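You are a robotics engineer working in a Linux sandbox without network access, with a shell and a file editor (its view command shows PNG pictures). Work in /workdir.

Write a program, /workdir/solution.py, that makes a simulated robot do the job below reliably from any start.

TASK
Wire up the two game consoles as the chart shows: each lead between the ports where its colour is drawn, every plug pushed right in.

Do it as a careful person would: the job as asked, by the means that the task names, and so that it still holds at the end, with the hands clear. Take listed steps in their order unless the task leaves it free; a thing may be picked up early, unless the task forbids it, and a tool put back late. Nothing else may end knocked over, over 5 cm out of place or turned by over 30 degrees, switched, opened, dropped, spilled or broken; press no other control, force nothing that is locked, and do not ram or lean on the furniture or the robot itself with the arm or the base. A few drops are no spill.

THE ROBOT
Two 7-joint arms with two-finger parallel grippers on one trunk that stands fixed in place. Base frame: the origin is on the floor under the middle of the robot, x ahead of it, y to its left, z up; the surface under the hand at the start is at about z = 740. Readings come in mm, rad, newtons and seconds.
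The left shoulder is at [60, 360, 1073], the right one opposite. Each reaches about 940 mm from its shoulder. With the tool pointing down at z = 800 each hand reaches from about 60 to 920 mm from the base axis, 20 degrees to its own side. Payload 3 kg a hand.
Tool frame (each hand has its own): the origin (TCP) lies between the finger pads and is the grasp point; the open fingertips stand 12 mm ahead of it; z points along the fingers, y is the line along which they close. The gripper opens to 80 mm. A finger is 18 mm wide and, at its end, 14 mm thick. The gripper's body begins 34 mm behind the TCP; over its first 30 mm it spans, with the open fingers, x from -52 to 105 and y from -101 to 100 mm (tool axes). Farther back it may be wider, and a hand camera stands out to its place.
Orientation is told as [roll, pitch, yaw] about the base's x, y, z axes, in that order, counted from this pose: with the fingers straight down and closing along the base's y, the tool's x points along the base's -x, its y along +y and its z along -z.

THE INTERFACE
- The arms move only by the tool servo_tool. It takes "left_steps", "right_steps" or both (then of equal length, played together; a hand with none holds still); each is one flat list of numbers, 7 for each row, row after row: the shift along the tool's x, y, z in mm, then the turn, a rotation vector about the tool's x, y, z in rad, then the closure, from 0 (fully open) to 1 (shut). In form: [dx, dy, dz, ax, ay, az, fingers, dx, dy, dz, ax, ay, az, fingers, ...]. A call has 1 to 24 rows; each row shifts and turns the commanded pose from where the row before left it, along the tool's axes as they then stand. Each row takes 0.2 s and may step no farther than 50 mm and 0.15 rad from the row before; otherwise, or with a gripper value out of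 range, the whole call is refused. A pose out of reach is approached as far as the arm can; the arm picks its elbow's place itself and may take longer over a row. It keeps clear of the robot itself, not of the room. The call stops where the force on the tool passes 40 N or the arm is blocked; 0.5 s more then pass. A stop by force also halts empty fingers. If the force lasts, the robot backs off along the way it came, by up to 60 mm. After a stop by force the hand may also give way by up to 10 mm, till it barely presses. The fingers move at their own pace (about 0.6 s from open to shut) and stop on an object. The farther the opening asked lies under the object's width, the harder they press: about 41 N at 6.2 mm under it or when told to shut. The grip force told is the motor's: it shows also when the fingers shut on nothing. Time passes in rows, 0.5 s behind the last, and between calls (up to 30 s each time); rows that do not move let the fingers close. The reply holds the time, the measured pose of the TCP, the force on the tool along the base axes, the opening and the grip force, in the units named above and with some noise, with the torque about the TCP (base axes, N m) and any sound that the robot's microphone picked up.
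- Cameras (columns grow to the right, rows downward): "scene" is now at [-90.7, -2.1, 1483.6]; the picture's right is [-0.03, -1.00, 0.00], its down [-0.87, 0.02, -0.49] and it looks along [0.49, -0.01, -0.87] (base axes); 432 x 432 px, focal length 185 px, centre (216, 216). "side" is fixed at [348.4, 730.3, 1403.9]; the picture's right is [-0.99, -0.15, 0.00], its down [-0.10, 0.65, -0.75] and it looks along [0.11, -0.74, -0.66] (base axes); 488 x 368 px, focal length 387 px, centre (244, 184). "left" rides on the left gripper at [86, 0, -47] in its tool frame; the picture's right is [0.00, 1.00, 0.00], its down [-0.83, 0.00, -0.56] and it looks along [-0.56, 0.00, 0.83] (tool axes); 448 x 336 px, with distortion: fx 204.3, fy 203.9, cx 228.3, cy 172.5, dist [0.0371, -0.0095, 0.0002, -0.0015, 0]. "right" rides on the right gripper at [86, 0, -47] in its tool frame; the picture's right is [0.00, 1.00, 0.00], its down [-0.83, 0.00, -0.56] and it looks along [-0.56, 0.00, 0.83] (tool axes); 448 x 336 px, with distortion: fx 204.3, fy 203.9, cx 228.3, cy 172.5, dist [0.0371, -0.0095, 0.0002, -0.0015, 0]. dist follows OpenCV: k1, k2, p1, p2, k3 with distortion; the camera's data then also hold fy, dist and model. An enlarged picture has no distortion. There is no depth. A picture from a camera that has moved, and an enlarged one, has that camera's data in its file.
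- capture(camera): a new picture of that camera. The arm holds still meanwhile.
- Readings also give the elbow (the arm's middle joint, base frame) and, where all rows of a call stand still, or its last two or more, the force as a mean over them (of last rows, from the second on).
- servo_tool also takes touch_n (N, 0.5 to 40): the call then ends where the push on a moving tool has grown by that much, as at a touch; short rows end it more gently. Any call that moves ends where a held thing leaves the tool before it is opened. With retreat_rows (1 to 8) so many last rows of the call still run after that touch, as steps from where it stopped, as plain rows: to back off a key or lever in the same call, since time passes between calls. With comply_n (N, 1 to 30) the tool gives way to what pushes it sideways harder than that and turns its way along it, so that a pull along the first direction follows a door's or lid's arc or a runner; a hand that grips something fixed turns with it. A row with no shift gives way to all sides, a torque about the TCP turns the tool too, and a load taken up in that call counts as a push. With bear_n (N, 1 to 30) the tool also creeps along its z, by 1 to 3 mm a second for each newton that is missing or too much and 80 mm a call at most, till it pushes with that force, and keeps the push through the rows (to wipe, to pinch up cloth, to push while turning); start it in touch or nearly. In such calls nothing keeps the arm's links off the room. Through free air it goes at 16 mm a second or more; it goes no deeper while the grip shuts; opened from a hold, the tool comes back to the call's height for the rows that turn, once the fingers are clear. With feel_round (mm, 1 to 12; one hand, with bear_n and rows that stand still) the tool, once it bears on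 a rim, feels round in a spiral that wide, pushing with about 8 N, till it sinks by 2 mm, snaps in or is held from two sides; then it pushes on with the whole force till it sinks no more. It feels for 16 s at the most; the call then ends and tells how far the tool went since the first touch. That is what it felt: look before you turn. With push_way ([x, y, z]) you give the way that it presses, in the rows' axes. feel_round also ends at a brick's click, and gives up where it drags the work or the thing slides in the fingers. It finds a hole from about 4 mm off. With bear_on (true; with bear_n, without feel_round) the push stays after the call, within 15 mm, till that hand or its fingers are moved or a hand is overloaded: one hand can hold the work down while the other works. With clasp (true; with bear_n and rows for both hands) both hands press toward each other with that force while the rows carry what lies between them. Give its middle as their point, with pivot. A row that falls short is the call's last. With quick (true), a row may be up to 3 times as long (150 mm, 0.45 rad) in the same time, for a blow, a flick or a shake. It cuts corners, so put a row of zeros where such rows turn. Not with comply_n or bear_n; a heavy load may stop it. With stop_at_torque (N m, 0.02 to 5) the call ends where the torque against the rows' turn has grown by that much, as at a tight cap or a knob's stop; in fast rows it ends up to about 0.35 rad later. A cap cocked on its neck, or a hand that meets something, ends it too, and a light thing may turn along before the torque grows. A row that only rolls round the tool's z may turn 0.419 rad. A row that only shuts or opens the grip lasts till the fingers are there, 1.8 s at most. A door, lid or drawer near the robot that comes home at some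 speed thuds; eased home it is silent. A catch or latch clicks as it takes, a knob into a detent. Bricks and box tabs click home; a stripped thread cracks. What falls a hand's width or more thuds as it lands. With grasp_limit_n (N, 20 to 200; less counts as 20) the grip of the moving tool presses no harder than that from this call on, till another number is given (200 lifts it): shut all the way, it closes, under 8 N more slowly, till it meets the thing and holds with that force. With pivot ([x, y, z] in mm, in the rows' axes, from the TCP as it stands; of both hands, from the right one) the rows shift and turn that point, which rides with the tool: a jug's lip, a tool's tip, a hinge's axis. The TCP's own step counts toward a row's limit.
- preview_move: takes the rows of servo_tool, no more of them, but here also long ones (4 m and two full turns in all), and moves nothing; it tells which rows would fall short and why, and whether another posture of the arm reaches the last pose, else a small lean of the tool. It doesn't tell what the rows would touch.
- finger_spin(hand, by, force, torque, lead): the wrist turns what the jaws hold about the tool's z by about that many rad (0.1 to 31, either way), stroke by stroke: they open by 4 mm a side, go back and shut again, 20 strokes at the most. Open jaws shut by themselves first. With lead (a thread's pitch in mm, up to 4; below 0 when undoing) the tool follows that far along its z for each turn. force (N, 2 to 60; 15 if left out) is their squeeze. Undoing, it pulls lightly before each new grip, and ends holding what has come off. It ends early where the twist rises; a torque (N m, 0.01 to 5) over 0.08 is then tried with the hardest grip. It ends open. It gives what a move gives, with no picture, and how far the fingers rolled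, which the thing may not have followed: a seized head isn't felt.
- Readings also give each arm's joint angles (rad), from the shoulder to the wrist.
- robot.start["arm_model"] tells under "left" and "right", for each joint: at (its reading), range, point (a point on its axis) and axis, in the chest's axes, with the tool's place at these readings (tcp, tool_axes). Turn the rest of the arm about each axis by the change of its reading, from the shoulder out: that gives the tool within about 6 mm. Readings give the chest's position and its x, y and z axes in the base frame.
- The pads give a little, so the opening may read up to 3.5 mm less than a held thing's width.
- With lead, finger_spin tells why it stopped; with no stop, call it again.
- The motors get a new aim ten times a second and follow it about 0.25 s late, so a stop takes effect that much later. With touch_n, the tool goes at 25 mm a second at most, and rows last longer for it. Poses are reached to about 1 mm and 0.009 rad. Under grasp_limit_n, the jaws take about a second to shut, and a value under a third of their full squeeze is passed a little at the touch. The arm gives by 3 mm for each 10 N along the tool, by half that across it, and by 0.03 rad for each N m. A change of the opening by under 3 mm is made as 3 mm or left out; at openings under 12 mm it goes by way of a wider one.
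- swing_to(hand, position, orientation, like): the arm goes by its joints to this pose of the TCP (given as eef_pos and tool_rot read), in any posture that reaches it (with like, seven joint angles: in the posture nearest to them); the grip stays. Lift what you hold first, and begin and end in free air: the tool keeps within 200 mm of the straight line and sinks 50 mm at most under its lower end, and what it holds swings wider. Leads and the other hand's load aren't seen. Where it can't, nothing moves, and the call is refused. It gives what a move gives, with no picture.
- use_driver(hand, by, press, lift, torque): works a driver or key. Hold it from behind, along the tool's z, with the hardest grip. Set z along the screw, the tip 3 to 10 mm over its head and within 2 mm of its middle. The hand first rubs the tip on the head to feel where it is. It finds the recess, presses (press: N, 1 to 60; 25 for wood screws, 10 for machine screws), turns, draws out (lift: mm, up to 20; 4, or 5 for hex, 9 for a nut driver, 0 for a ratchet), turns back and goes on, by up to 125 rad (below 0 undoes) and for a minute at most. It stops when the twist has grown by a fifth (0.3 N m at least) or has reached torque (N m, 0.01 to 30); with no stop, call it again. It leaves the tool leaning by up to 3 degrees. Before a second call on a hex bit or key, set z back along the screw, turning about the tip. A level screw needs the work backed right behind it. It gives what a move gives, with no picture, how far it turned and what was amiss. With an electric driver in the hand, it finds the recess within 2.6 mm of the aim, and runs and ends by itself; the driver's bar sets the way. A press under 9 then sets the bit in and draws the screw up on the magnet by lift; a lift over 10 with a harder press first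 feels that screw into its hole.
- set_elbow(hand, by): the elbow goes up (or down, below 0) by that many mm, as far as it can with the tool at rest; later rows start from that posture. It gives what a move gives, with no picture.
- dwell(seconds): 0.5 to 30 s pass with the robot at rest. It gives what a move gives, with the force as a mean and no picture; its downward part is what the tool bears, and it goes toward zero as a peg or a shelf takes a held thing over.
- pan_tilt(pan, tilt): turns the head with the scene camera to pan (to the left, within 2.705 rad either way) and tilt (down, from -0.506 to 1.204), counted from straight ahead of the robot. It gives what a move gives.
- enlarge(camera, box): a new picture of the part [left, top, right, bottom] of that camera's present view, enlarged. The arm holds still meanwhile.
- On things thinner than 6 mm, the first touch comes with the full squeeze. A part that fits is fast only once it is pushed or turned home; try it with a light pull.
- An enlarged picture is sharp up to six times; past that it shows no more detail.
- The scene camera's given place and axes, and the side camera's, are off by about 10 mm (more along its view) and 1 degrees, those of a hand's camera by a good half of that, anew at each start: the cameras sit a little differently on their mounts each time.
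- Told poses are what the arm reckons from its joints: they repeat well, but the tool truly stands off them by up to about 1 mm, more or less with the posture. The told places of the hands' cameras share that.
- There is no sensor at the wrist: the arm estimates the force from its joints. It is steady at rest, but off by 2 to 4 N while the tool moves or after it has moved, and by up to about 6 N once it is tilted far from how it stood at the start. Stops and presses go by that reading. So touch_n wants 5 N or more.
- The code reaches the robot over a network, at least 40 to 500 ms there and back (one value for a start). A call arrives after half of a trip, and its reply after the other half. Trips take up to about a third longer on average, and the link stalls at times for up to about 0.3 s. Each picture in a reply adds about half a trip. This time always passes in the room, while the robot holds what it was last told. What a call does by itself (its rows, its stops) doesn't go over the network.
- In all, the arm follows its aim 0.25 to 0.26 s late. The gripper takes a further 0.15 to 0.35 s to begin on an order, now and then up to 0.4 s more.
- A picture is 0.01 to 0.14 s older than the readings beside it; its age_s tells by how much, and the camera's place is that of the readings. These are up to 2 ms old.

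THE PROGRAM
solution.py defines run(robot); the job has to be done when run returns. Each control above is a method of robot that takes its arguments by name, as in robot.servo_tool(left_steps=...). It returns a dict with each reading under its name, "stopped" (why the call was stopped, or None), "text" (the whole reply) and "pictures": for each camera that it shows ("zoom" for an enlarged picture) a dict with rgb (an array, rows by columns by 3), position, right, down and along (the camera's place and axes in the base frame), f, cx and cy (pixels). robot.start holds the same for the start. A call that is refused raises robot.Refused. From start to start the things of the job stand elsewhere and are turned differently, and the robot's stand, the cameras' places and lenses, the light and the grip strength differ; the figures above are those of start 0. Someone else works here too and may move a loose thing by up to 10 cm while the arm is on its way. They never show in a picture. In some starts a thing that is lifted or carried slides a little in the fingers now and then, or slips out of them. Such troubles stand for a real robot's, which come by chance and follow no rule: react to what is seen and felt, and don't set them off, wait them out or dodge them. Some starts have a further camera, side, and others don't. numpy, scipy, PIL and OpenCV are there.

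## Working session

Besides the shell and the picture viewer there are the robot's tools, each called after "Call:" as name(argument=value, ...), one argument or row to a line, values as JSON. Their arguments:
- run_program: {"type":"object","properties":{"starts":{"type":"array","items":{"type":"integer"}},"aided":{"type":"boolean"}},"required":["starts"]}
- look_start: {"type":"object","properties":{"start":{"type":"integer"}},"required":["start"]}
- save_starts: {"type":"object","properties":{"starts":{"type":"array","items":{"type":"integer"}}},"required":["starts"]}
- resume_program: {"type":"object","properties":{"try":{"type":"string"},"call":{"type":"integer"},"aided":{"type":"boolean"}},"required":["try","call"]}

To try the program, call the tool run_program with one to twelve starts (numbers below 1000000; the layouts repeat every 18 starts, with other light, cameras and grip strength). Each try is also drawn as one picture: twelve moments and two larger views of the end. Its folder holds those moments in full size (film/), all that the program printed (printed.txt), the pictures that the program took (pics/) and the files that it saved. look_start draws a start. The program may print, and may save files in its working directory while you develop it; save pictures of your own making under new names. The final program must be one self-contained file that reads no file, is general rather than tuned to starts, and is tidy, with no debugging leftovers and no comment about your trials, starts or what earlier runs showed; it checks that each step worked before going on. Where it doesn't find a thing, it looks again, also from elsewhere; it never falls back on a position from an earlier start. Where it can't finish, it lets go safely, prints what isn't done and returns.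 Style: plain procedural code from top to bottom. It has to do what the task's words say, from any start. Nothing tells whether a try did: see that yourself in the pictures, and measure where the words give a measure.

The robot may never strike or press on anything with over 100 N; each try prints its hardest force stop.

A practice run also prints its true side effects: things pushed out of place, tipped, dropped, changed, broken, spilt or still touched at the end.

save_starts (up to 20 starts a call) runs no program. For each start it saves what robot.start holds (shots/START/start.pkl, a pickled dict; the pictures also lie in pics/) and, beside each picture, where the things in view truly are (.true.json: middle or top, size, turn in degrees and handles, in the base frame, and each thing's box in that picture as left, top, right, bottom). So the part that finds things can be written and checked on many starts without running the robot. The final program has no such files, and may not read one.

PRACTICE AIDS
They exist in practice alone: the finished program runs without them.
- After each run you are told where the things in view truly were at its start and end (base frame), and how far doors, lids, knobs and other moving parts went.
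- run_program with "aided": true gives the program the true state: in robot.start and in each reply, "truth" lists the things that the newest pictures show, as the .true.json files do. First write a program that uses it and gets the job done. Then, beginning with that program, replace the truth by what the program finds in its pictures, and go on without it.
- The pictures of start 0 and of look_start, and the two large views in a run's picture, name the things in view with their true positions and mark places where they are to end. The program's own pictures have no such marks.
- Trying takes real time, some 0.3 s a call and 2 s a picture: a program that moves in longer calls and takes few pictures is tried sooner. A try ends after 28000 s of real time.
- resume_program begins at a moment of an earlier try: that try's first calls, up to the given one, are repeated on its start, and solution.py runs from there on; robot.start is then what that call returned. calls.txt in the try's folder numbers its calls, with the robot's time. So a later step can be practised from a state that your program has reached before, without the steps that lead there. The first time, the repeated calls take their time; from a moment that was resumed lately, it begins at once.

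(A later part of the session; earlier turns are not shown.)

```bash
cd /workdir && wc -l src/*.py && cat src/a_head.py src/b_geom.py src/c_move.py
```

```text
   57 src/a_head.py
   44 src/b_geom.py
  110 src/c_move.py
  134 src/d_pics.py
   45 src/dev.py
   63 src/e_calib.py
  144 src/f_dev.py
  147 src/g_plug.py
   87 src/h_plan.py
  281 src/i_work.py
  123 src/z_run.py
 1235 total
"""Wire the two game consoles as the chart shows.

Lengths are in mm, angles in rad, and poses are 4 x 4 matrices in the base frame.
Plugs, ports and devices share one convention: x is the way a plug goes in, z is up.
A plug's origin is the middle of its shoulder, so a seated plug has its port's pose.
"""
import itertools

import cv2
import numpy as np
from numpy.linalg import inv, norm
from scipy.optimize import least_squares
from scipy.spatial.transform import Rotation

TABLE = 740.0
PORT_HEIGHT = 33.3
UNDERCUT = 2.2  # the shadow under a device begins this far behind its front

# From left to right: name, rough place beside the switch, (depth, width, height), ports.
DEVICES = [
    ("grey console", 390, (170, 150, 68), [("VIDEO", 35), ("LINK", -35)]),
    ("cream console", 217, (170, 150, 68), [("LINK", 35), ("VIDEO", -35)]),
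    ("switch", 0, (130, 235, 70), [("IN 1", 87), ("IN 2", 30), ("AUDIO", -30), ("OUT", -87)]),
    ("monitor", -226, (200, 176, 202), [("VIDEO", 28)]),
    ("speaker", -388, (130, 105, 172), [("AUDIO", 0)]),
]

# Half the width and half the height of a port's opening.
SOCKETS = {"jack": (2.15, 2.15), "link": (6.62, 2.86), "video": (7.57, 2.86)}
# The kind of plug, its body's (length, width, thickness), and its look in neutral light.
LEADS = {
    "green": ("link", (30, 18, 11), (85, 160, 98)),
    "blue": ("video", (30, 21, 12), (70, 113, 200)),
    "white": ("video", (30, 21, 12), None),
    "yellow": ("video", (30, 21, 12), (240, 208, 68)),
    "red": ("jack", (30, 12, 12), (185, 62, 67)),
}
TIPS = {"jack": 12.0, "link": 8.5, "video": 8.5}
# Ways to hold a plug: the hand's tilt, and how far behind the shoulder it grips.
GRIPS = [(0.1, 18.5), (0.2, 19.5), (0.3, 21.0), (0.4, 23.0), (0.5, 27.0), (0.5, 30.0)]
HOVER = 45.0
OVER_CORD = 3.3  # a grip this much higher keeps the fingertips off a cord on the table
HARDEST_PUSH = 30.0
DROOP = 0.8  # how far the tail of a plug hangs down when it is only part way in
# Where the ten ports are drawn across the chart.
CHART_SLOTS = np.array([0, 0.102, 0.225, 0.33, 0.445, 0.536, 0.625, 0.716, 0.85, 1])

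# Joint angles of either arm when it is parked: with the elbow up, and with it tucked in.
ELBOW_UP = [0.0, -0.5, 0.0, 2.6, 0.0, 1.05, 0.0]
ELBOW_IN = [-1.3, -0.95, 1.1, 2.6, 0.8, 1.35, -0.8]
FINGERS_DOWN = np.diag([-1.0, 1.0, -1.0, 1.0])


class Trouble(Exception):
    """A step did not work out."""


# ---------------------------------------------------------------- geometry

def unit(vectors):
    return vectors / np.maximum(norm(vectors, axis=-1, keepdims=True), 1e-9)


def grid(*axes):
    return np.stack(np.meshgrid(*axes, indexing="ij"), -1).reshape(-1, len(axes)).astype(float)


def span(reach, step):
    return np.arange(-round(reach / step), round(reach / step) + 1) * step


def frame(x=0.0, y=0.0, z=0.0, roll=0.0, pitch=0.0, yaw=0.0):
    pose = np.eye(4)
    pose[:3, :3] = Rotation.from_euler("xyz", [roll, pitch, yaw]).as_matrix()
    pose[:3, 3] = x, y, z
    return pose


def hand_frame(x, y, z, tilt=0.0, yaw=0.0):
    """A tool pose with the fingers down, their tips swung forward by tilt."""
    return frame(x, y, z, pitch=-tilt, yaw=yaw) @ FINGERS_DOWN


def place(pose, points):
    return np.asarray(points, float) @ pose[:3, :3].T + pose[:3, 3]


def heading(pose):
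    return np.arctan2(pose[1, 0], pose[0, 0])


def turn_between(start, goal):
    return Rotation.from_matrix(start[:3, :3].T @ goal[:3, :3]).as_rotvec()


def blend(start, goal, share):
    pose = start + share * (goal - start)
    pose[:3, :3] = start[:3, :3] @ Rotation.from_rotvec(share * turn_between(start, goal)).as_matrix()
    return pose


# ---------------------------------------------------------------- moving

def tool(arm):
    reading, side = arm["reading"], arm["side"]
    return frame(*reading[side + "_eef_pos"], *reading[side + "_tool_rot"]) @ FINGERS_DOWN


def read(arm, name):
    return np.array(arm["reading"][arm["side"] + "_" + name], float)


def rows_between(arm, start, goal, step):
    turn = turn_between(start, goal)
    count = int(max(1, np.ceil(norm(goal[:3, 3] - start[:3, 3]) / step), np.ceil(norm(turn) / 0.12)))
    shift = (goal[:3, 3] - start[:3, 3]) / count
    return [[*(shift @ blend(start, goal, k / count)[:3, :3]), *(turn / count), 1 - arm["opening"] / 80]
            for k in range(count)]


def still_rows(arm, count):
    return [[0, 0, 0, 0, 0, 0, 1 - arm["opening"] / 80]] * count


def servo(arm, rows, **options):
    """Play rows; tell whether they all ran."""
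    arm["parked"] = False
    for first in range(0, len(rows), 24):
        steps = [float(value) for value in np.ravel(rows[first:first + 24])]
        arm["reading"] = arm["robot"].servo_tool(**{arm["side"] + "_steps": steps}, **options)
        if arm["reading"]["stopped"]:
            return False
    return True


def move(arm, *goals, step=40):
    """Go through the goals in straight lines, and check that the last is reached."""
    for goals in (goals, goals[-1:]):
        poses = [tool(arm), *goals]
        rows = [row for start, goal in zip(poses, goals) for row in rows_between(arm, start, goal, step)]
        if not servo(arm, rows + still_rows(arm, 1)):
            raise Trouble(f"the {arm['side']} hand was stopped: {arm['reading']['stopped']}")
        off = max(norm(tool(arm)[:3, 3] - goals[-1][:3, 3]), 100 * norm(turn_between(tool(arm), goals[-1])))
        if off < 3.5:
            return
        note("off", off, read(arm, "joint angles"))
        if off > 20:
            break
    raise Trouble(f"the {arm['side']} hand did not get where it was sent")


def feel_way(arm, goal, step, force):
    """Go toward a pose till something is touched; give the way that is left."""
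    servo(arm, rows_between(arm, tool(arm), goal, step) + still_rows(arm, 1), touch_n=force)
    return norm(goal[:3, 3] - tool(arm)[:3, 3])


def set_opening(arm, opening):
    arm["opening"] = opening
    servo(arm, still_rows(arm, 3))


def twisted(arm):
    """Whether the elbow has gone far to one side."""
    joints = abs(read(arm, "joint angles"))
    return joints[2] > 0.9 or joints[4] > 1.5


def swing_to_rest(arm, posture):
    arm["reading"] = arm["robot"].swing_to(hand=arm["side"], position=arm["rest"][:3, 3].tolist(),
                                           orientation=[0, 0, 0], like=posture)
    arm["parked"] = not twisted(arm)


def park(arm):
    """Bring the hand upright, up and to its own side, with the elbow up."""
    if arm["parked"]:
        return
    for inward, elbow in ((0, 0), (0, 200), (0.4, 0), (0, -100)):
        x, y, z = tool(arm)[:3, 3]
        try:
            if elbow:
                arm["reading"] = arm["robot"].set_elbow(hand=arm["side"], by=elbow)
            upright = hand_frame(x - 60 * max(tool(arm)[0, 2], 0), y * (1 - inward), max(z, 830))
            move(arm, upright, frame(z=max(1000 - upright[2, 3], 0)) @ upright, arm["rest"])
        except (Trouble, arm["robot"].Refused) as trouble:
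            print(f"While parking: {trouble}.")
        if tool(arm)[2, 3] > 940:
            break
    else:
        raise Trouble(f"the {arm['side']} hand cannot be lifted")
    if twisted(arm) or norm(tool(arm) - arm["rest"]) > 6:
        swing_to_rest(arm, ELBOW_UP)
    arm["parked"] = True


def make_room(arm, pose):
    """Tuck the elbow in before a steep tilt near the shoulder, which the wrist cannot take otherwise."""
    wrist = place(pose, [0, 0, -207])
    if pose[0, 2] > 0.33 and norm(wrist - [60, 0.9 * arm["rest"][1, 3], 1073]) < 470:
        park(arm)
        swing_to_rest(arm, ELBOW_IN)


def in_reach(arm, *goals):
    poses = [tool(arm), *goals]
    rows = [[*(inv(start) @ goal)[:3, 3], *turn_between(start, goal), 0] for start, goal in zip(poses, goals)]
    reply = arm["robot"].preview_move(**{arm["side"] + "_steps": [float(value) for value in np.ravel(rows)]})
    return "fall short" not in reply["text"]
```

```bash
cd /workdir && cat src/g_plug.py src/h_plan.py
```

```text
# ---------------------------------------------------------------- plugs

def plug_body(colour):
    """Points on a plug's body whose hull is its shape."""
    kind, size, _ = LEADS[colour]
    length, width, thickness = np.array(size) - 0.2
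    angles = np.linspace(0, 2 * np.pi, 48, endpoint=False)
    if kind == "jack":
        return np.vstack([np.c_[0 * angles + x, width / 2 * np.cos(angles), width / 2 * np.sin(angles)]
                          for x in (-0.3, 0.3 - length)])
    radius = 2.0
    ball = radius * unit(grid(*[np.arange(-2.5, 3)] * 3))
    ball = np.vstack([ball, radius * unit(grid(*[[-1, 0, 1]] * 3))])
    corners = grid([-radius, radius - length], [radius - width / 2, width / 2 - radius],
                   [radius - thickness / 2, thickness / 2 - radius])
    return (corners[:, None] + ball).reshape(-1, 3)


def plug_outline(view, colour, pose, hand=None):
    """The outline of a plug's body as the camera sees it, less what its cord and a hand's pads hide."""
    body, local = plug_body(colour), seen_from(view, pose)
    length = LEADS[colour][1][0]
    pixels = project(local, body).astype(np.float32)
    hull = cv2.convexHull(pixels, returnPoints=False).ravel()
    hull = np.r_[hull, hull[0]]
    way = np.r_[0, np.cumsum(norm(np.diff(pixels[hull], axis=0), axis=1))]
    marks = (np.arange(100) + 0.5) * way[-1] / 100
    points = np.transpose([np.interp(marks, way, body[hull, axis]) for axis in range(3)])
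    along = unit(np.diff(body[hull], axis=0)[np.searchsorted(way, marks) - 1])
    outward = unit(np.cross(along, points - local["pose"][:3, 3]))
    outward *= np.sign(((points - [-length / 2, 0, 0]) * outward).sum(1, keepdims=True))
    shown = (points[:, 0] > 4 - length) | (abs(points[:, 1]) > 4.2) | (points[:, 2] > 3)
    if hand is not None:
        x, y, z = place(inv(hand) @ pose, points).T
        shown &= (abs(x) > 9.7) | (z > 12.7) | (abs(y) < LEADS[colour][1][1] / 2 - 1)
    return points[shown], along[shown], outward[shown]


def plug_contrast(view, colour):
    """An image that rises from a plug of this colour to what is round it."""
    rgb = view["rgb"]
    if colour == "white":
        return 1.5 * np.log(rgb + 10)
    wanted = np.array(LEADS[colour][2], np.float32)
    strength = rgb @ unit(wanted - wanted.mean())
    return -strength / max(np.percentile(strength, 99), 20).astype(np.float32)


def fit_plug(view, colour, pose, changes, slack, hand=None):
    """Search round a guessed pose for a plug, fit it, and tell how well its outline is borne out."""
    image = plug_contrast(view, colour)
    outline = plug_outline(view, colour, pose, hand)
    score = np.clip(contrasts(view, image, pose, outline, changes, 0.7), 0, 0.2).mean(1)
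    score -= 0.008 * norm(changes / np.maximum(slack, 1e-9), axis=1)
    return fit_outline(view, image, pose, changes[score.argmax()],
                       lambda pose: plug_outline(view, colour, pose, hand), slack, (1.2, 0.7, 0.4), 0.04)


def fit_held(view, colour, hand, held):
    """A plug's pose in the fingers, where it may have slid, and how well it is borne out."""
    near = grid(span(4, 1), span(0.5, 0.5), span(3, 0.5), [0], span(0.12, 0.06), [0])
    far = grid(span(15, 1), [0], span(6, 0.75), [0], span(0.32, 0.08), [0])
    slack = [2, 0.7, 2, 0, 0.05, 0.02]
    plug, share = fit_plug(view, colour, hand @ held, near, slack, hand)
    slid, _ = fit_plug(view, colour, hand @ held, far, [4, 0.7, 3, 0, 0.1, 0.02], hand)
    slid, slid_share = fit_plug(view, colour, slid, near, slack, hand)
    return (inv(hand) @ slid, slid_share) if slid_share > share + 0.06 else (inv(hand) @ plug, share)


def table_map(view, pose, xs, ys):
    """What a view shows of a grid in a level plane, and which of its points it shows."""
    pixels = project(view, place(pose, grid(xs, ys, [0]))).reshape(len(xs), len(ys), 2)
    return sample(view["rgb"], pixels), in_view(view, pixels)


def clutter(rgb):
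    """Where plugs or cords lie in a map of the table with one point to the millimetre."""
    rgb = cv2.blur(rgb, (2, 2))
    level = rgb.min(2)
    white = level > 1.09 * cv2.morphologyEx(level, cv2.MORPH_OPEN, np.ones((9, 9), np.uint8))
    return white | np.any([colour_share(rgb, colour) > 0.5 for colour in LEADS if colour != "white"], axis=0)


def cords_beside(view, plug, colour):
    """Points of the cords that lie beside a plug."""
    xs, ys = np.arange(-52.0, 8), span(40, 1)
    level = frame(*plug[:2, 3], TABLE + 3, yaw=heading(plug))
    rgb, shown = table_map(view, level, xs, ys)
    found = clutter(rgb) & shown & (abs(ys) > LEADS[colour][1][1] / 2 + 2.5)
    return place(level, grid(xs, ys, [0])[found.ravel()])


def free_spot(view, port, devices):
    """A pose on the table before a port where a plug can be laid down and taken again."""
    xs, ys = np.arange(-230.0, 0), span(130, 1)
    level = port_pose(port) @ frame(z=3 - PORT_HEIGHT)
    rgb, shown = table_map(view, level, xs, ys)
    points = grid(xs, ys, [0])
    taken = clutter(rgb) | ~shown | (distances(place(level, points), devices) < 15).reshape(shown.shape)
    crowding = cv2.blur(taken.astype(np.float32), (71, 65)).ravel()
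    x, y, _ = points[(crowding + norm(points - [-80, 0, 0], axis=1) / 2500).argmin()]
    return level @ frame(x + 18, y, LEADS[port["colour"]][1][2] / 2 - 3)


def loose_plugs(view, colour, devices):
    """Rough poses of the plugs of one colour that lie before the devices, the clearest first."""
    _, (length, width, thickness), _ = LEADS[colour]
    front = max(device["pose"][0, 3] for device in devices)
    xs, ys = np.arange(front - 400, front + 40), view["pose"][1, 3] + span(350, 1)
    level = frame(z=TABLE + 0.7 * thickness)
    rgb, shown = table_map(view, level, xs, ys)
    if colour == "white":
        grey = np.clip(rgb.min(2) * 0.8, 0, 255).astype(np.uint8)
        share = np.clip((grey / (cv2.medianBlur(grey, 51) + 1.0) - 1.01) / 0.07, 0, 1)
    else:
        share = colour_share(rgb, colour)
    points = place(level, grid(xs, ys, [0]))
    free = (distances(points, devices) > 3) & (points[:, 0] < front)
    share = (share * shown * free.reshape(share.shape)).astype(np.float32)

    yaws, scores = span(np.pi, np.pi / 24)[1:], []
    for yaw in yaws:
        x, y, _ = place(frame(yaw=-yaw), grid(span(36, 1), span(36, 1), [0])).T
        body = (abs(x) < length / 2 - 1) & (abs(y) < width / 2 - 1)
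        cord = (x < -length / 2 - 3) & (x > -length / 2 - 18) & (abs(y) < 2.5)
        around = ((abs(x) < length / 2 + 11) & (abs(y) < width / 2 + 7)
                  & ((abs(y) > width / 2 + 2) | (x > length / 2 + 4) | (x < -length / 2 - 4) & (abs(y) > 6)))
        pattern = 0.8 * body / body.sum() + 0.2 * cord / cord.sum() - around / around.sum()
        scores.append(cv2.filter2D(share, -1, pattern.reshape(73, 73).astype(np.float32)))
    best, turn = np.max(scores, axis=0), np.argmax(scores, axis=0)

    eye = view["pose"][:3, 3]
    seated = [port for device in devices for port in device["ports"] if port["plugged"] and port["colour"] == colour]
    for point in (place(port_pose(port), [-back, 0, 0]) for port in seated for back in (15, 27, 39)):
        x, y, _ = eye + (point - eye) * (level[2, 3] - eye[2]) / (point[2] - eye[2])
        cv2.circle(best, (round(y - ys[0]), round(x - xs[0])), 14, 0, -1)
    plugs = []
    while best.max() > 0.55 and len(plugs) < 4:
        row, column = np.unravel_index(best.argmax(), best.shape)
        pose = frame(xs[row], ys[column], TABLE + thickness / 2, yaw=yaws[turn[row, column]]) @ frame(length / 2)
        plugs.append({"pose": pose, "score": float(best.max())})
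        note("loose", colour, pose[:2, 3], heading(pose), best.max())
        for x, y, _ in place(pose, [[-length / 2, 0, 0], [-length - 8, 0, 0]]):
            cv2.circle(best, (round(y - ys[0]), round(x - xs[0])), 17, 0, -1)
    return plugs


# ---------------------------------------------------------------- keeping clear

def distances(points, devices):
    """How far each point is outside the nearest device."""
    gaps = [(abs(place(inv(device["pose"]), points) - device["size"] * [0.5, 0, 0.5]) - device["size"] / 2).max(-1)
            for device in devices]
    return np.min(gaps, axis=0)


def hand_shape(opening):
    """Points on the fingers, the hand with its fittings and the wrist, in the tool frame."""
    parts = [grid([-9, 9], [-opening / 2 - thick, opening / 2 + thick], [z]) for z, thick in ((12, 14), (-10, 20), (-34, 26))]
    for z in np.linspace(-34, -100, 7):
        half = np.interp(z, [-100, -68, -34], [31, 26, 15.5])
        parts.append(grid([-half, half], np.linspace(-101, 101, 21), [z]))
    parts.append(grid([-51.5, -35, 80, 105], [-21, 0, 21], np.linspace(-44.5, -100, 6)))
    radius, angle, z = grid([60, 100, 145], np.linspace(0, 2 * np.pi, 32), [-155, -215]).T
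    return np.vstack(parts + [np.c_[radius * np.cos(angle), radius * np.sin(angle), z]])


def clearance(poses, opening, devices):
    shape = hand_shape(opening)
    return distances(np.vstack([place(pose, shape) for pose in poses]), devices).min()


def travel(arm, goal, devices, step=40):
    """Move to a pose, if need be by way of the open table before the devices."""
    start = tool(arm)
    wanted = min(10, clearance([start, goal], arm["opening"], devices)) - 1
    front = min(device["pose"][0, 3] for device in devices)
    for limit in (np.inf, front - 55, front - 85, front - 120):
        path = [frame(min(0, limit - pose[0, 3])) @ pose for pose in (start, goal)] + [goal]
        passed = [blend(a, b, share) for a, b in zip([start] + path, path) for share in np.linspace(0, 1, 16)]
        if clearance(passed, arm["opening"], devices) >= wanted:
            return move(arm, *(path if limit < np.inf else [goal]), step=step)
    raise Trouble(f"the {arm['side']} hand has no clear way")


def grip_pose(plug, colour, tilt, back, twist=0.0, lift=0.0):
    """The tool pose that takes a plug with the fingertips just above what it lies on, or higher by lift."""
    x, y, z = place(plug, [-back, 0, 0])
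    z += 12 * np.cos(tilt) + 9 * np.sin(tilt) + 1.6 + lift - LEADS[colour][1][2] / 2
    return hand_frame(x, y, z, tilt, heading(plug) + twist)


def room_lacking(held, port, devices):
    """How much room the hand lacks to push a plug home, even if the device slides back; and the roll for that.

    A round plug may be rolled where no other plugs are beside it.
    """
    opening = LEADS[port["colour"]][1][1] + 10
    slide = max(device["pose"][0, 3] for device in devices) - port["device"]["pose"][0, 3] + 2
    others = [device for device in devices if device is not port["device"]]
    options = []
    for roll in span(0.45, 0.15) if port["kind"] == "jack" and len(port["device"]["ports"]) == 1 else [0.0]:
        seated = port_pose(port) @ frame(roll=roll) @ inv(held)
        options.append((max(0, 2 - clearance([seated], opening, [port["device"]]),
                            3 - clearance([seated, frame(slide) @ seated], opening, others)), roll))
    return min(options, key=lambda option: option[0] + abs(option[1]))


def lands_on_cord(pose, opening, cords):
    """Whether the fingertips would come down on a cord."""
    x, y, _ = (cords - place(pose, [0, 0, 12])).T
    along, across, _ = place(frame(yaw=-heading(pose @ FINGERS_DOWN)), np.c_[x, y, 0 * x]).T
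    return np.sum((abs(along) < 11) & (abs(across) < opening / 2 + 13)) > 12


def plan_grips(plug, port, devices, cords):
    """Grips that keep clear of the devices, best first. One that doesn't suit the port serves to shift the plug."""
    colour, grips = port["colour"], []
    lacks = [room_lacking(inv(grip_pose(np.eye(4), colour, *grip)), port, devices)[0] for grip in GRIPS]
    for (tilt, back), lack in zip(GRIPS, lacks):
        for twist, lift in grid(span(0.48, 0.12), [0, OVER_CORD]):
            pose = grip_pose(plug, colour, tilt, back, twist, lift)
            opening = LEADS[colour][1][1] / np.cos(twist) + 18 * abs(np.tan(twist)) + 11
            shallow = lift > 0 and tilt > (0.15 if port["kind"] == "jack" else 0.35)
            if shallow or clearance([pose, frame(z=HOVER) @ pose], opening, devices) < 4:
                continue
            suits = lack <= min(lacks) + 1
            cost = 2 * (not suits) + 3 * (lift == 0 and lands_on_cord(pose, opening, cords))
            grips.append({"pose": pose, "held": inv(grip_pose(np.eye(4), colour, tilt, back, lift=lift)),
                          "opening": opening, "tilt": tilt, "suits": suits,
                          "cost": cost + tilt + back / 100 + lift / 10 + 1.5 * abs(twist)})
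    return sorted(grips, key=lambda grip: grip["cost"])
```

```bash
cd /workdir && cat src/i_work.py src/z_run.py src/dev.py
```

```text
# ---------------------------------------------------------------- the steps of the job

def go_to_look(arm, pose, devices):
    """Bring the empty hand to a pose, if need be by way of its resting place."""
    if twisted(arm):
        park(arm)
    try:
        travel(arm, pose, devices)
    except Trouble:
        park(arm)
        travel(arm, pose, devices)


def front_view(arm, device, devices, number):
    """One of three views of a device's front."""
    x, y = device["pose"][:2, 3]
    half = device["size"][1] / 2 + 15
    back, beside, height = ((115, 0, 160), (135, 30, 130), (140, -30, 160))[number]
    go_to_look(arm, hand_frame(x - back, y + beside, TABLE + height, 0.15), devices)
    return look(arm, grid([x - 45, x + 35], [y - half, y + half], [TABLE, TABLE + 45]))


def survey(arm, device, devices, first=0):
    """Look at a device's front and bring its pose up to date; give the view."""
    for number in range(3):
        view = front_view(arm, device, devices, (first + number) % 3)
        try:
            front = find_front(view, device)
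            if any(port["plugged"] for port in device["ports"]):
                device["pose"] = follow_lettering(view, front, device, 45 if number else 14)
            else:
                device["pose"] = find_ports(view, front, device["ports"], 45, 0.15)
                device["lettering"] = lettering(view, device["pose"], device, np.zeros((1, 6)))[0]
            return view
        except Trouble as trouble:
            print(f"Looking again: {trouble}.")
    raise Trouble(f"the {device['name']} was not made out")


def shows_empty(view, port):
    try:
        find_ports(view, port["device"]["pose"], [port], 3, 0.26)
        return True
    except Trouble:
        return False


def inspect(arm, view, port, devices):
    """Bring what is known of a port into line with what is seen; give how far a plug in it stands out.

    A plug is home if it snapped in and is seen to be in, or if it is seen flush after being pressed twice.
    """
    changes = grid(np.arange(-12, 4.0), span(4, 1), [0], [0], [0], span(0.08, 0.08))
    gaps = []
    for number in range(3 if port["plugged"] else 0):
        if number:
            view = survey(arm, port["device"], devices, number)
        plug, share = fit_plug(view, port["colour"], port_pose(port), changes, [6, 3, 0, 0, 0, 0.05])
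        note("in port", port["name"], (inv(port_pose(port)) @ plug)[:3, 3], share)
        if share < 0.8 and shows_empty(view, port):
            port["plugged"] = port["home"] = False
            break
        if share > 0.5:
            gaps.append(-(inv(port_pose(port)) @ plug)[0, 3])
            if gaps[-1] < 2.2 or not port["home"]:
                break
    if not port["plugged"]:
        return None
    if not gaps:
        raise Trouble(f"the {port['name']} port was not made out")
    port["home"] = min(gaps) < (2.2 if port["home"] else 1.5 if port["pressed"] > 1 else -np.inf)
    return min(gaps)


def choose_plug(arm, port, devices):
    """Look over the table; give the rough pose of the loose plug that belongs to a port, and a free spot."""
    x, y = port_pose(port)[:2, 3]
    to_mate = port_pose(port["mate"])[1, 3] - y
    doubtful = None
    for back, beside in ((130, 0), (150, 0.4 * to_mate), (190, 0), (150, 0.8 * to_mate)):
        go_to_look(arm, hand_frame(x - back, y + beside, TABLE + 210, -0.25), devices)
        view = look(arm)
        plugs = loose_plugs(view, port["colour"], devices)
        for plug in plugs:
            plug["score"] -= 0.3 * sum(norm(plug["pose"][:2, 3] - spot) < 8 for spot in port["false spots"])
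        if not plugs:
            continue
        plugs.sort(key=lambda plug: -plug["score"])
        if plugs[0]["score"] > 0.8:
            ends = [plug for plug in plugs[:1 if port["mate"]["plugged"] else 2] if plug["score"] > 0.8]
            return min((plug["pose"] for plug in ends), key=lambda pose: pose[1, 3] * to_mate), view
        if doubtful is None or plugs[0]["score"] > doubtful[0]["score"]:
            doubtful = plugs[0], view
    if doubtful is None:
        raise Trouble(f"no loose {port['colour']} plug was found")
    return doubtful[0]["pose"], doubtful[1]


def first_in_reach(arm, grips):
    for grip in grips[:60]:
        if in_reach(arm, frame(z=HOVER) @ grip["pose"], grip["pose"]):
            return grip
    raise Trouble("the plug lies where it cannot be taken")


def check_hold(arm, colour):
    if abs(read(arm, "gripper_width") - LEADS[colour][1][1] + 0.8) > 1.8:
        raise Trouble(f"the fingers do not hold the {colour} plug")


def pick_up(arm, port, devices):
    """Take the plug for a port off the table; tell whether the grip suits the port."""
    colour = port["colour"]
    rough, view = choose_plug(arm, port, devices)
    arm["spot"] = free_spot(view, port, devices)
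    grips = plan_grips(rough, port, devices, np.zeros((0, 3)))
    if grips:
        make_room(arm, grips[0]["pose"])
    grip = first_in_reach(arm, grips)
    arm["opening"] = grip["opening"]
    travel(arm, frame(z=HOVER) @ grip["pose"], devices)

    view = look(arm, place(rough, grid([-46, 12], [-36, 36], [-6, 6])))
    changes = grid(span(8, 1), span(7, 1), [0], [0], [0], span(0.2, 0.05))
    plug, share = fit_plug(view, colour, rough, changes, [5, 5, 0, 0, 0, 0.15])
    note("hover", colour, plug[:2, 3], heading(plug), (inv(rough) @ plug)[:2, 3], share, "spot", arm["spot"][:2, 3])
    if share < 0.55:
        port["false spots"].append(rough[:2, 3])
        raise Trouble(f"the {colour} plug is not where it seemed to be")
    grip = first_in_reach(arm, plan_grips(plug, port, devices, cords_beside(view, plug, colour)))
    note("grip", grip["tilt"], grip["cost"], grip["opening"], grip["held"][:3, 3], grip["suits"])

    arm["opening"] = grip["opening"]
    move(arm, frame(z=HOVER) @ grip["pose"], frame(z=18) @ grip["pose"], step=15)
    feel_way(arm, grip["pose"], 2, 8)
    short = tool(arm)[2, 3] - grip["pose"][2, 3]
    if short > 4.5:
        raise Trouble(f"something is in the fingers' way at the {colour} plug")
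    set_opening(arm, 0)
    note("closed", read(arm, "gripper_width"), read(arm, "grip_force"), short, read(arm, "force"))
    check_hold(arm, colour)
    arm["held"] = inv(frame(z=short) @ grip["pose"]) @ grip["pose"] @ grip["held"]
    move(arm, frame(z=HOVER) @ tool(arm), step=12)
    return grip["suits"]


def release(arm):
    """Open the fingers and draw them back along themselves till they are above all plugs."""
    if arm["opening"] == 0:
        set_opening(arm, max(read(arm, "gripper_width") + 11, 23))
    arm["held"] = None
    pose = tool(arm)
    rise = TABLE + PORT_HEIGHT + 45 - pose[2, 3]
    if rise > 0:
        move(arm, pose @ frame(z=rise / pose[2, 2]), step=15)


def let_go(arm, devices):
    """Lay what the fingers hold on a free spot, or else straight down, and lift the empty hand."""
    if arm["held"] is not None and read(arm, "gripper_width") > 7:
        try:
            travel(arm, frame(z=HOVER - 10) @ arm["spot"] @ inv(arm["held"]), devices, step=20)
        except Trouble as trouble:
            print(f"Laying the plug down where it is: {trouble}.")
        tips = place(tool(arm), grid([-9, 9], [-10, 10], [12]))[:, 2].min()
        feel_way(arm, frame(z=TABLE + 2 - tips) @ tool(arm), 3, 6)
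    release(arm)


def sight(arm, port, devices):
    """Bring the plug just before its port and measure both; give the pose in which the plug is home."""
    colour, planned = port["colour"], arm["held"]
    lack, roll = room_lacking(planned, port, devices)
    low = 12 if tool(arm)[0, 2] > 0.25 else 4
    before = port_pose(port) @ frame(roll=roll) @ frame(-28, 0, -low) @ inv(planned)
    travel(arm, frame(z=low + 18) @ before, devices, step=20)
    move(arm, before, step=10)
    check_hold(arm, colour)
    body = place(tool(arm) @ planned, grid([-38, 4], [-14, 14], [-9, 9]))
    view = look(arm, np.vstack([body, place(port_pose(port), grid([0], [-13, 13], [-7, 8]))]))
    held, share = fit_held(view, colour, tool(arm), planned)
    slide = (inv(planned) @ held)[:3, 3]
    note("held", colour, slide, turn_between(planned, held) * 100, share, "lack", lack, "roll", roll)
    if share < 0.6:
        raise Trouble(f"the {colour} plug was not made out in the fingers")
    arm["held"] = held
    if (norm(slide) > 6 or norm(turn_between(planned, held)) > 0.15
            or room_lacking(held, port, devices)[0] > lack + 2.5):
        raise Trouble(f"the {colour} plug has slid in the fingers")
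    return fit_port(view, port) @ frame(roll=roll)


def line_up(arm, home, tip):
    """Close in on the port, taking out what the arm falls short sideways, till the tip is about to enter."""
    way = home[:3, 0]
    move(arm, home @ frame(-tip - 9) @ inv(arm["held"]), step=5)
    rest = read(arm, "force")
    for gap in (6.5, 4.5, 3, 1.5):
        goal = home @ frame(-tip - gap) @ inv(arm["held"])
        ahead = frame(*(way * ((goal - tool(arm))[:3, 3] @ way))) @ tool(arm)
        move(arm, blend(ahead, goal, 0.6), step=5)
        if (rest - read(arm, "force")) @ way > 8:
            raise Trouble("the plug met something before its port")
    note("lined", (inv(home) @ tool(arm) @ arm["held"])[:3, 3], read(arm, "force"), read(arm, "joint angles"))


def push(arm, port, home, held):
    """Push in short strides till the plug snaps in or goes no farther, ease off and let go.

    The hand sags under the load, so it is raised to keep the plug level, and rocked if the plug sticks.
    """
    way, rest, start = home[:3, 0], read(arm, "force"), tool(arm)[:3, 3]
    hardest = np.clip(0.8 * read(arm, "grip_force") + 2, 23, HARDEST_PUSH)
    rocking = [0.8, 0.8, -0.8, -0.8, -0.8, 0.8, 0.8, 0.8, 0.8]
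    stride, rise, sent, raised = 1.5 if port["plugged"] else 4.5, 0.0, 0.0, 0.0
    while True:
        goal = frame(*(stride * way + [0, 0, rise])) @ tool(arm)
        ran = servo(arm, rows_between(arm, tool(arm), goal, 0.75) + still_rows(arm, 2))
        sent, raised = sent + stride, raised + rise
        depth, _, height = (inv(home) @ tool(arm) @ held)[:3, 3]
        load = (rest - read(arm, "force")) @ way
        snapped = "snap" in arm["reading"]["text"]
        note("  push", (inv(home) @ tool(arm) @ held)[:3, 3], load, read(arm, "force") - rest, raised)
        if snapped or not ran or not rocking or sent > 55:
            break
        if load > 11 and depth < -0.85 * TIPS[port["kind"]] and not port["plugged"]:
            move(arm, frame(*(-15 * way)) @ tool(arm), step=5)
            raise Trouble(f"the {port['colour']} plug did not enter the port")
        stride = np.clip((hardest - load) / 3, 0, 1.5)
        rise = rocking.pop(0) if load > hardest - 4 else np.clip(-0.6 * height, 0, 0.5) * (raised < 2)
    port["plugged"], port["home"] = True, snapped
    if ran and load > 4:
        lead = sent - (tool(arm)[:3, 3] - start) @ way
        goal = frame(*(-(0.7 if snapped else 1.0) * np.clip(lead, 1, 0.4 * load) * way)) @ tool(arm)
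        servo(arm, rows_between(arm, tool(arm), goal, 1) + still_rows(arm, 1))
    note("  eased", (inv(home) @ tool(arm) @ held)[:3, 3], read(arm, "force") - rest)
    release(arm)


def insert(arm, port, devices):
    """Fetch a port's plug and push it in."""
    if not pick_up(arm, port, devices):
        raise Trouble(f"the {port['colour']} plug has to be laid down and taken anew")
    home = sight(arm, port, devices)
    line_up(arm, home, TIPS[port["kind"]])
    push(arm, port, home, arm["held"])


def press_in(arm, port, gap, devices):
    """Grip a plug that is part way in, square to its port and farther back if room is short, and push it home."""
    colour = port["colour"]
    holds = [inv(grip_pose(np.eye(4), colour, tilt, back + 3, lift=-5)) for tilt, back in GRIPS + [(0.5, 33)]]
    held = min(holds, key=lambda held: room_lacking(held, port, devices)[0])
    home = port_pose(port) @ frame(roll=room_lacking(held, port, devices)[1])
    pose = home @ frame(-gap) @ inv(held)
    arm["opening"] = LEADS[colour][1][1] + 14
    make_room(arm, pose)
    travel(arm, pose @ frame(z=-HOVER), devices)
    if feel_way(arm, pose, 3, 8) > 4:
        raise Trouble("something is in the fingers' way")
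    move(arm, pose, step=5)
    set_opening(arm, 0)
    check_hold(arm, colour)
    port["pressed"] += 1
    push(arm, port, frame(z=(tool(arm) - pose)[2, 3] + DROOP) @ home, held)


def connect(arm, port, devices):
    """One attempt to get the right plug home in a port, and a look at the outcome."""
    gap = inspect(arm, survey(arm, port["device"], devices), port, devices)
    if port["home"]:
        return
    if port["plugged"]:
        press_in(arm, port, gap, devices)
    else:
        insert(arm, port, devices)
    inspect(arm, survey(arm, port["device"], devices), port, devices)
    if not port["home"]:
        raise Trouble(f"the plug in the {port['name']} port is not home")


# ---------------------------------------------------------------- the whole job

def arm_for(arms, y):
    """The arm on the side of y, with the other one out of its way."""
    arm, other = (arms["left"], arms["right"]) if y > 0 else (arms["right"], arms["left"])
    park(other)
    return arm


def prepare(arm):
    """Park a hand and calibrate its camera, before other backgrounds if the first won't do."""
    park(arm)
    x, y, z = tool(arm)[:3, 3]
    for back, turn in ((0, 0), (60, 0.5), (-40, -0.5)):
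        try:
            move(arm, hand_frame(x - back, y, z, -back / 200, turn))
            return calibrate(arm)
        except Trouble as trouble:
            print(f"Looking again: {trouble}.")
    raise Trouble(f"the {arm['side']} camera could not be calibrated")


def locate_switch(arms):
    for side, x, y in ((1, 430, -20), (-1, 430, -60), (1, 520, 30), (-1, 360, -20)):
        arm = arm_for(arms, side)
        try:
            move(arm, hand_frame(x, y, 1050))
            return find_switch(look(arm))
        except Trouble as trouble:
            print(f"Looking again: {trouble}.")
    raise Trouble("the video switch was not found")


def chart_colours(robot, arms, x, y, ports):
    """Read the chart with the head's camera, or else with the left hand's."""
    corners = grid([x + 300], [y - 200, y + 500], [850, 1150])
    for arm in arms.values():
        park(arm)
    for camera, pan, tilt in (("scene", 0, 0.6), ("scene", 0.2, 0.45), ("left", 0, 0.65), ("left", -0.15, 0.75)):
        try:
            if camera == "scene":
                robot.pan_tilt(pan=pan, tilt=tilt)
                scene = make_view(robot.capture(camera="scene")["pictures"]["scene"])
                view = make_view(enlarge(robot, "scene", scene, corners))
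            else:
                arm = arm_for(arms, 1)
                move(arm, hand_frame(x - 80, y + 150 - 300 * pan, 1080, tilt, pan))
                view = look(arm, corners)
            colours = read_chart(view, x, y)
            if any(LEADS[colour][0] != port["kind"] for colour, port in zip(colours, ports)):
                raise Trouble("the chart as read does not suit the ports")
            return colours
        except Trouble as trouble:
            print(f"Looking again: {trouble}.")
    raise Trouble("the chart was not made out")


def attempt(step, arm, thing, devices):
    """Run a step; if it goes wrong, say so and leave the hand empty and free."""
    try:
        step(arm, thing, devices)
    except (Trouble, arm["robot"].Refused) as trouble:
        print(f"At the {thing['name']}: {trouble}.")
        note("TROUBLE", trouble)
        free_hand(arm, devices)


def free_hand(arm, devices):
    try:
        let_go(arm, devices)
    except (Trouble, arm["robot"].Refused) as trouble:
        print(f"While letting go: {trouble}.")
        note("TROUBLE letting go", trouble)


def check_device(arm, device, devices):
    view = survey(arm, device, devices)
    for port in device["ports"]:
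        inspect(arm, view, port, devices)


def wire_up(arms, devices, ports):
    """Work through the leads, short ones first, then check every port and go over what is amiss."""
    for _ in range(4):
        for device in devices[::-1]:
            attempt(check_device, arm_for(arms, device["pose"][1, 3]), device, devices)
        if all(port["home"] for port in ports):
            return
        for port in sorted(ports, key=lambda port: list(LEADS).index(port["colour"])):
            for number in range(4):
                if port["home"]:
                    break
                y = port_pose(port)[1, 3]
                arm = arm_for(arms, -y if number == 3 and abs(y) < 150 else y)
                note("=====", port["name"], port["colour"], arm["side"], number)
                if number > 1:
                    park(arm)
                attempt(connect, arm, port, devices)


def run(robot):
    arms = {side: new_arm(robot, side) for side in ("left", "right")}
    devices, ports = [], []
    try:
        for arm in arms.values():
            prepare(arm)
        x, y = locate_switch(arms)
        devices, ports = lay_out(x, y)
        for port, colour in zip(ports, chart_colours(robot, arms, x, y, ports)):
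            port["colour"] = colour
        for port in ports:
            port["mate"] = next(other for other in ports if other is not port and other["colour"] == port["colour"])
        wire_up(arms, devices, ports)
    except (Trouble, robot.Refused) as trouble:
        print(f"Giving up: {trouble}.")
    for arm in arms.values():
        free_hand(arm, devices)
        try:
            park(arm)
        except (Trouble, robot.Refused) as trouble:
            print(f"While parking: {trouble}.")
    undone = [port["name"] for port in ports if not port["home"]] if ports else ["all ports"]
    print("Not done: " + ", ".join(undone) if undone else "All ten plugs are home.")


# ================= development harness
import pickle as _pickle, traceback as _tb
np.set_printoptions(precision=2, suppress=True, linewidth=220)
_REC = []
_LOG = []
_T = [0]
def note(*a):
    s = ' '.join((f'{x:.2f}' if isinstance(x, (float, np.floating)) else str(x)) for x in a)
    s = f'[{len(_REC)}] ' + s
    if _LOG: _LOG[0].write(s + '\n'); _LOG[0].flush()
    else: _print(s)
class _Rec:
    def __init__(s, robot):
        s.robot, s.start, s.Refused = robot, robot.start, robot.Refused
    def __getattr__(s, name):
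        def call(**kw):
            try: r = getattr(s.robot, name)(**kw)
            except s.Refused as e:
                _REC.append((name, kw, str(e))); note('REFUSED', name, e); raise
            _REC.append((name, kw, r)); _T[0] = r.get("clock", _T[0])
            if r.get('stopped'): note('STOPPED', name, r['stopped'])
            for l in r['text'].split('\n'):
                if l.startswith('heard'): note(l)
            return r
        return call
_FITS = []
_fit_plug = fit_plug
def fit_plug(view, colour, pose, changes, slack, hand=None, **kw):
    out = _fit_plug(view, colour, pose, changes, slack, hand, **kw)
    _FITS.append(dict(call=len(_REC), cam=view['pose'], colour=colour, pose=pose, changes=changes, slack=slack, hand=hand, out=out, kw=kw))
    return out
_print = print
_SAID = []
def print(*a):
    _SAID.append(' '.join(map(str, a)))
    note('SAID', *a) if _LOG else _print(*a)
_run = run
def run(robot):
    _LOG.append(open('log.txt', 'w'))
    try: _run(_Rec(robot))
    except Exception: note(_tb.format_exc()); _print(_tb.format_exc()[-600:])
    _print(len(_SAID) - 1, 'remarks;', _SAID[-1:])
    _pickle.dump((robot.start, _REC), open('rec.pkl', 'wb')); _pickle.dump(_FITS, open('fits.pkl', 'wb'))
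```

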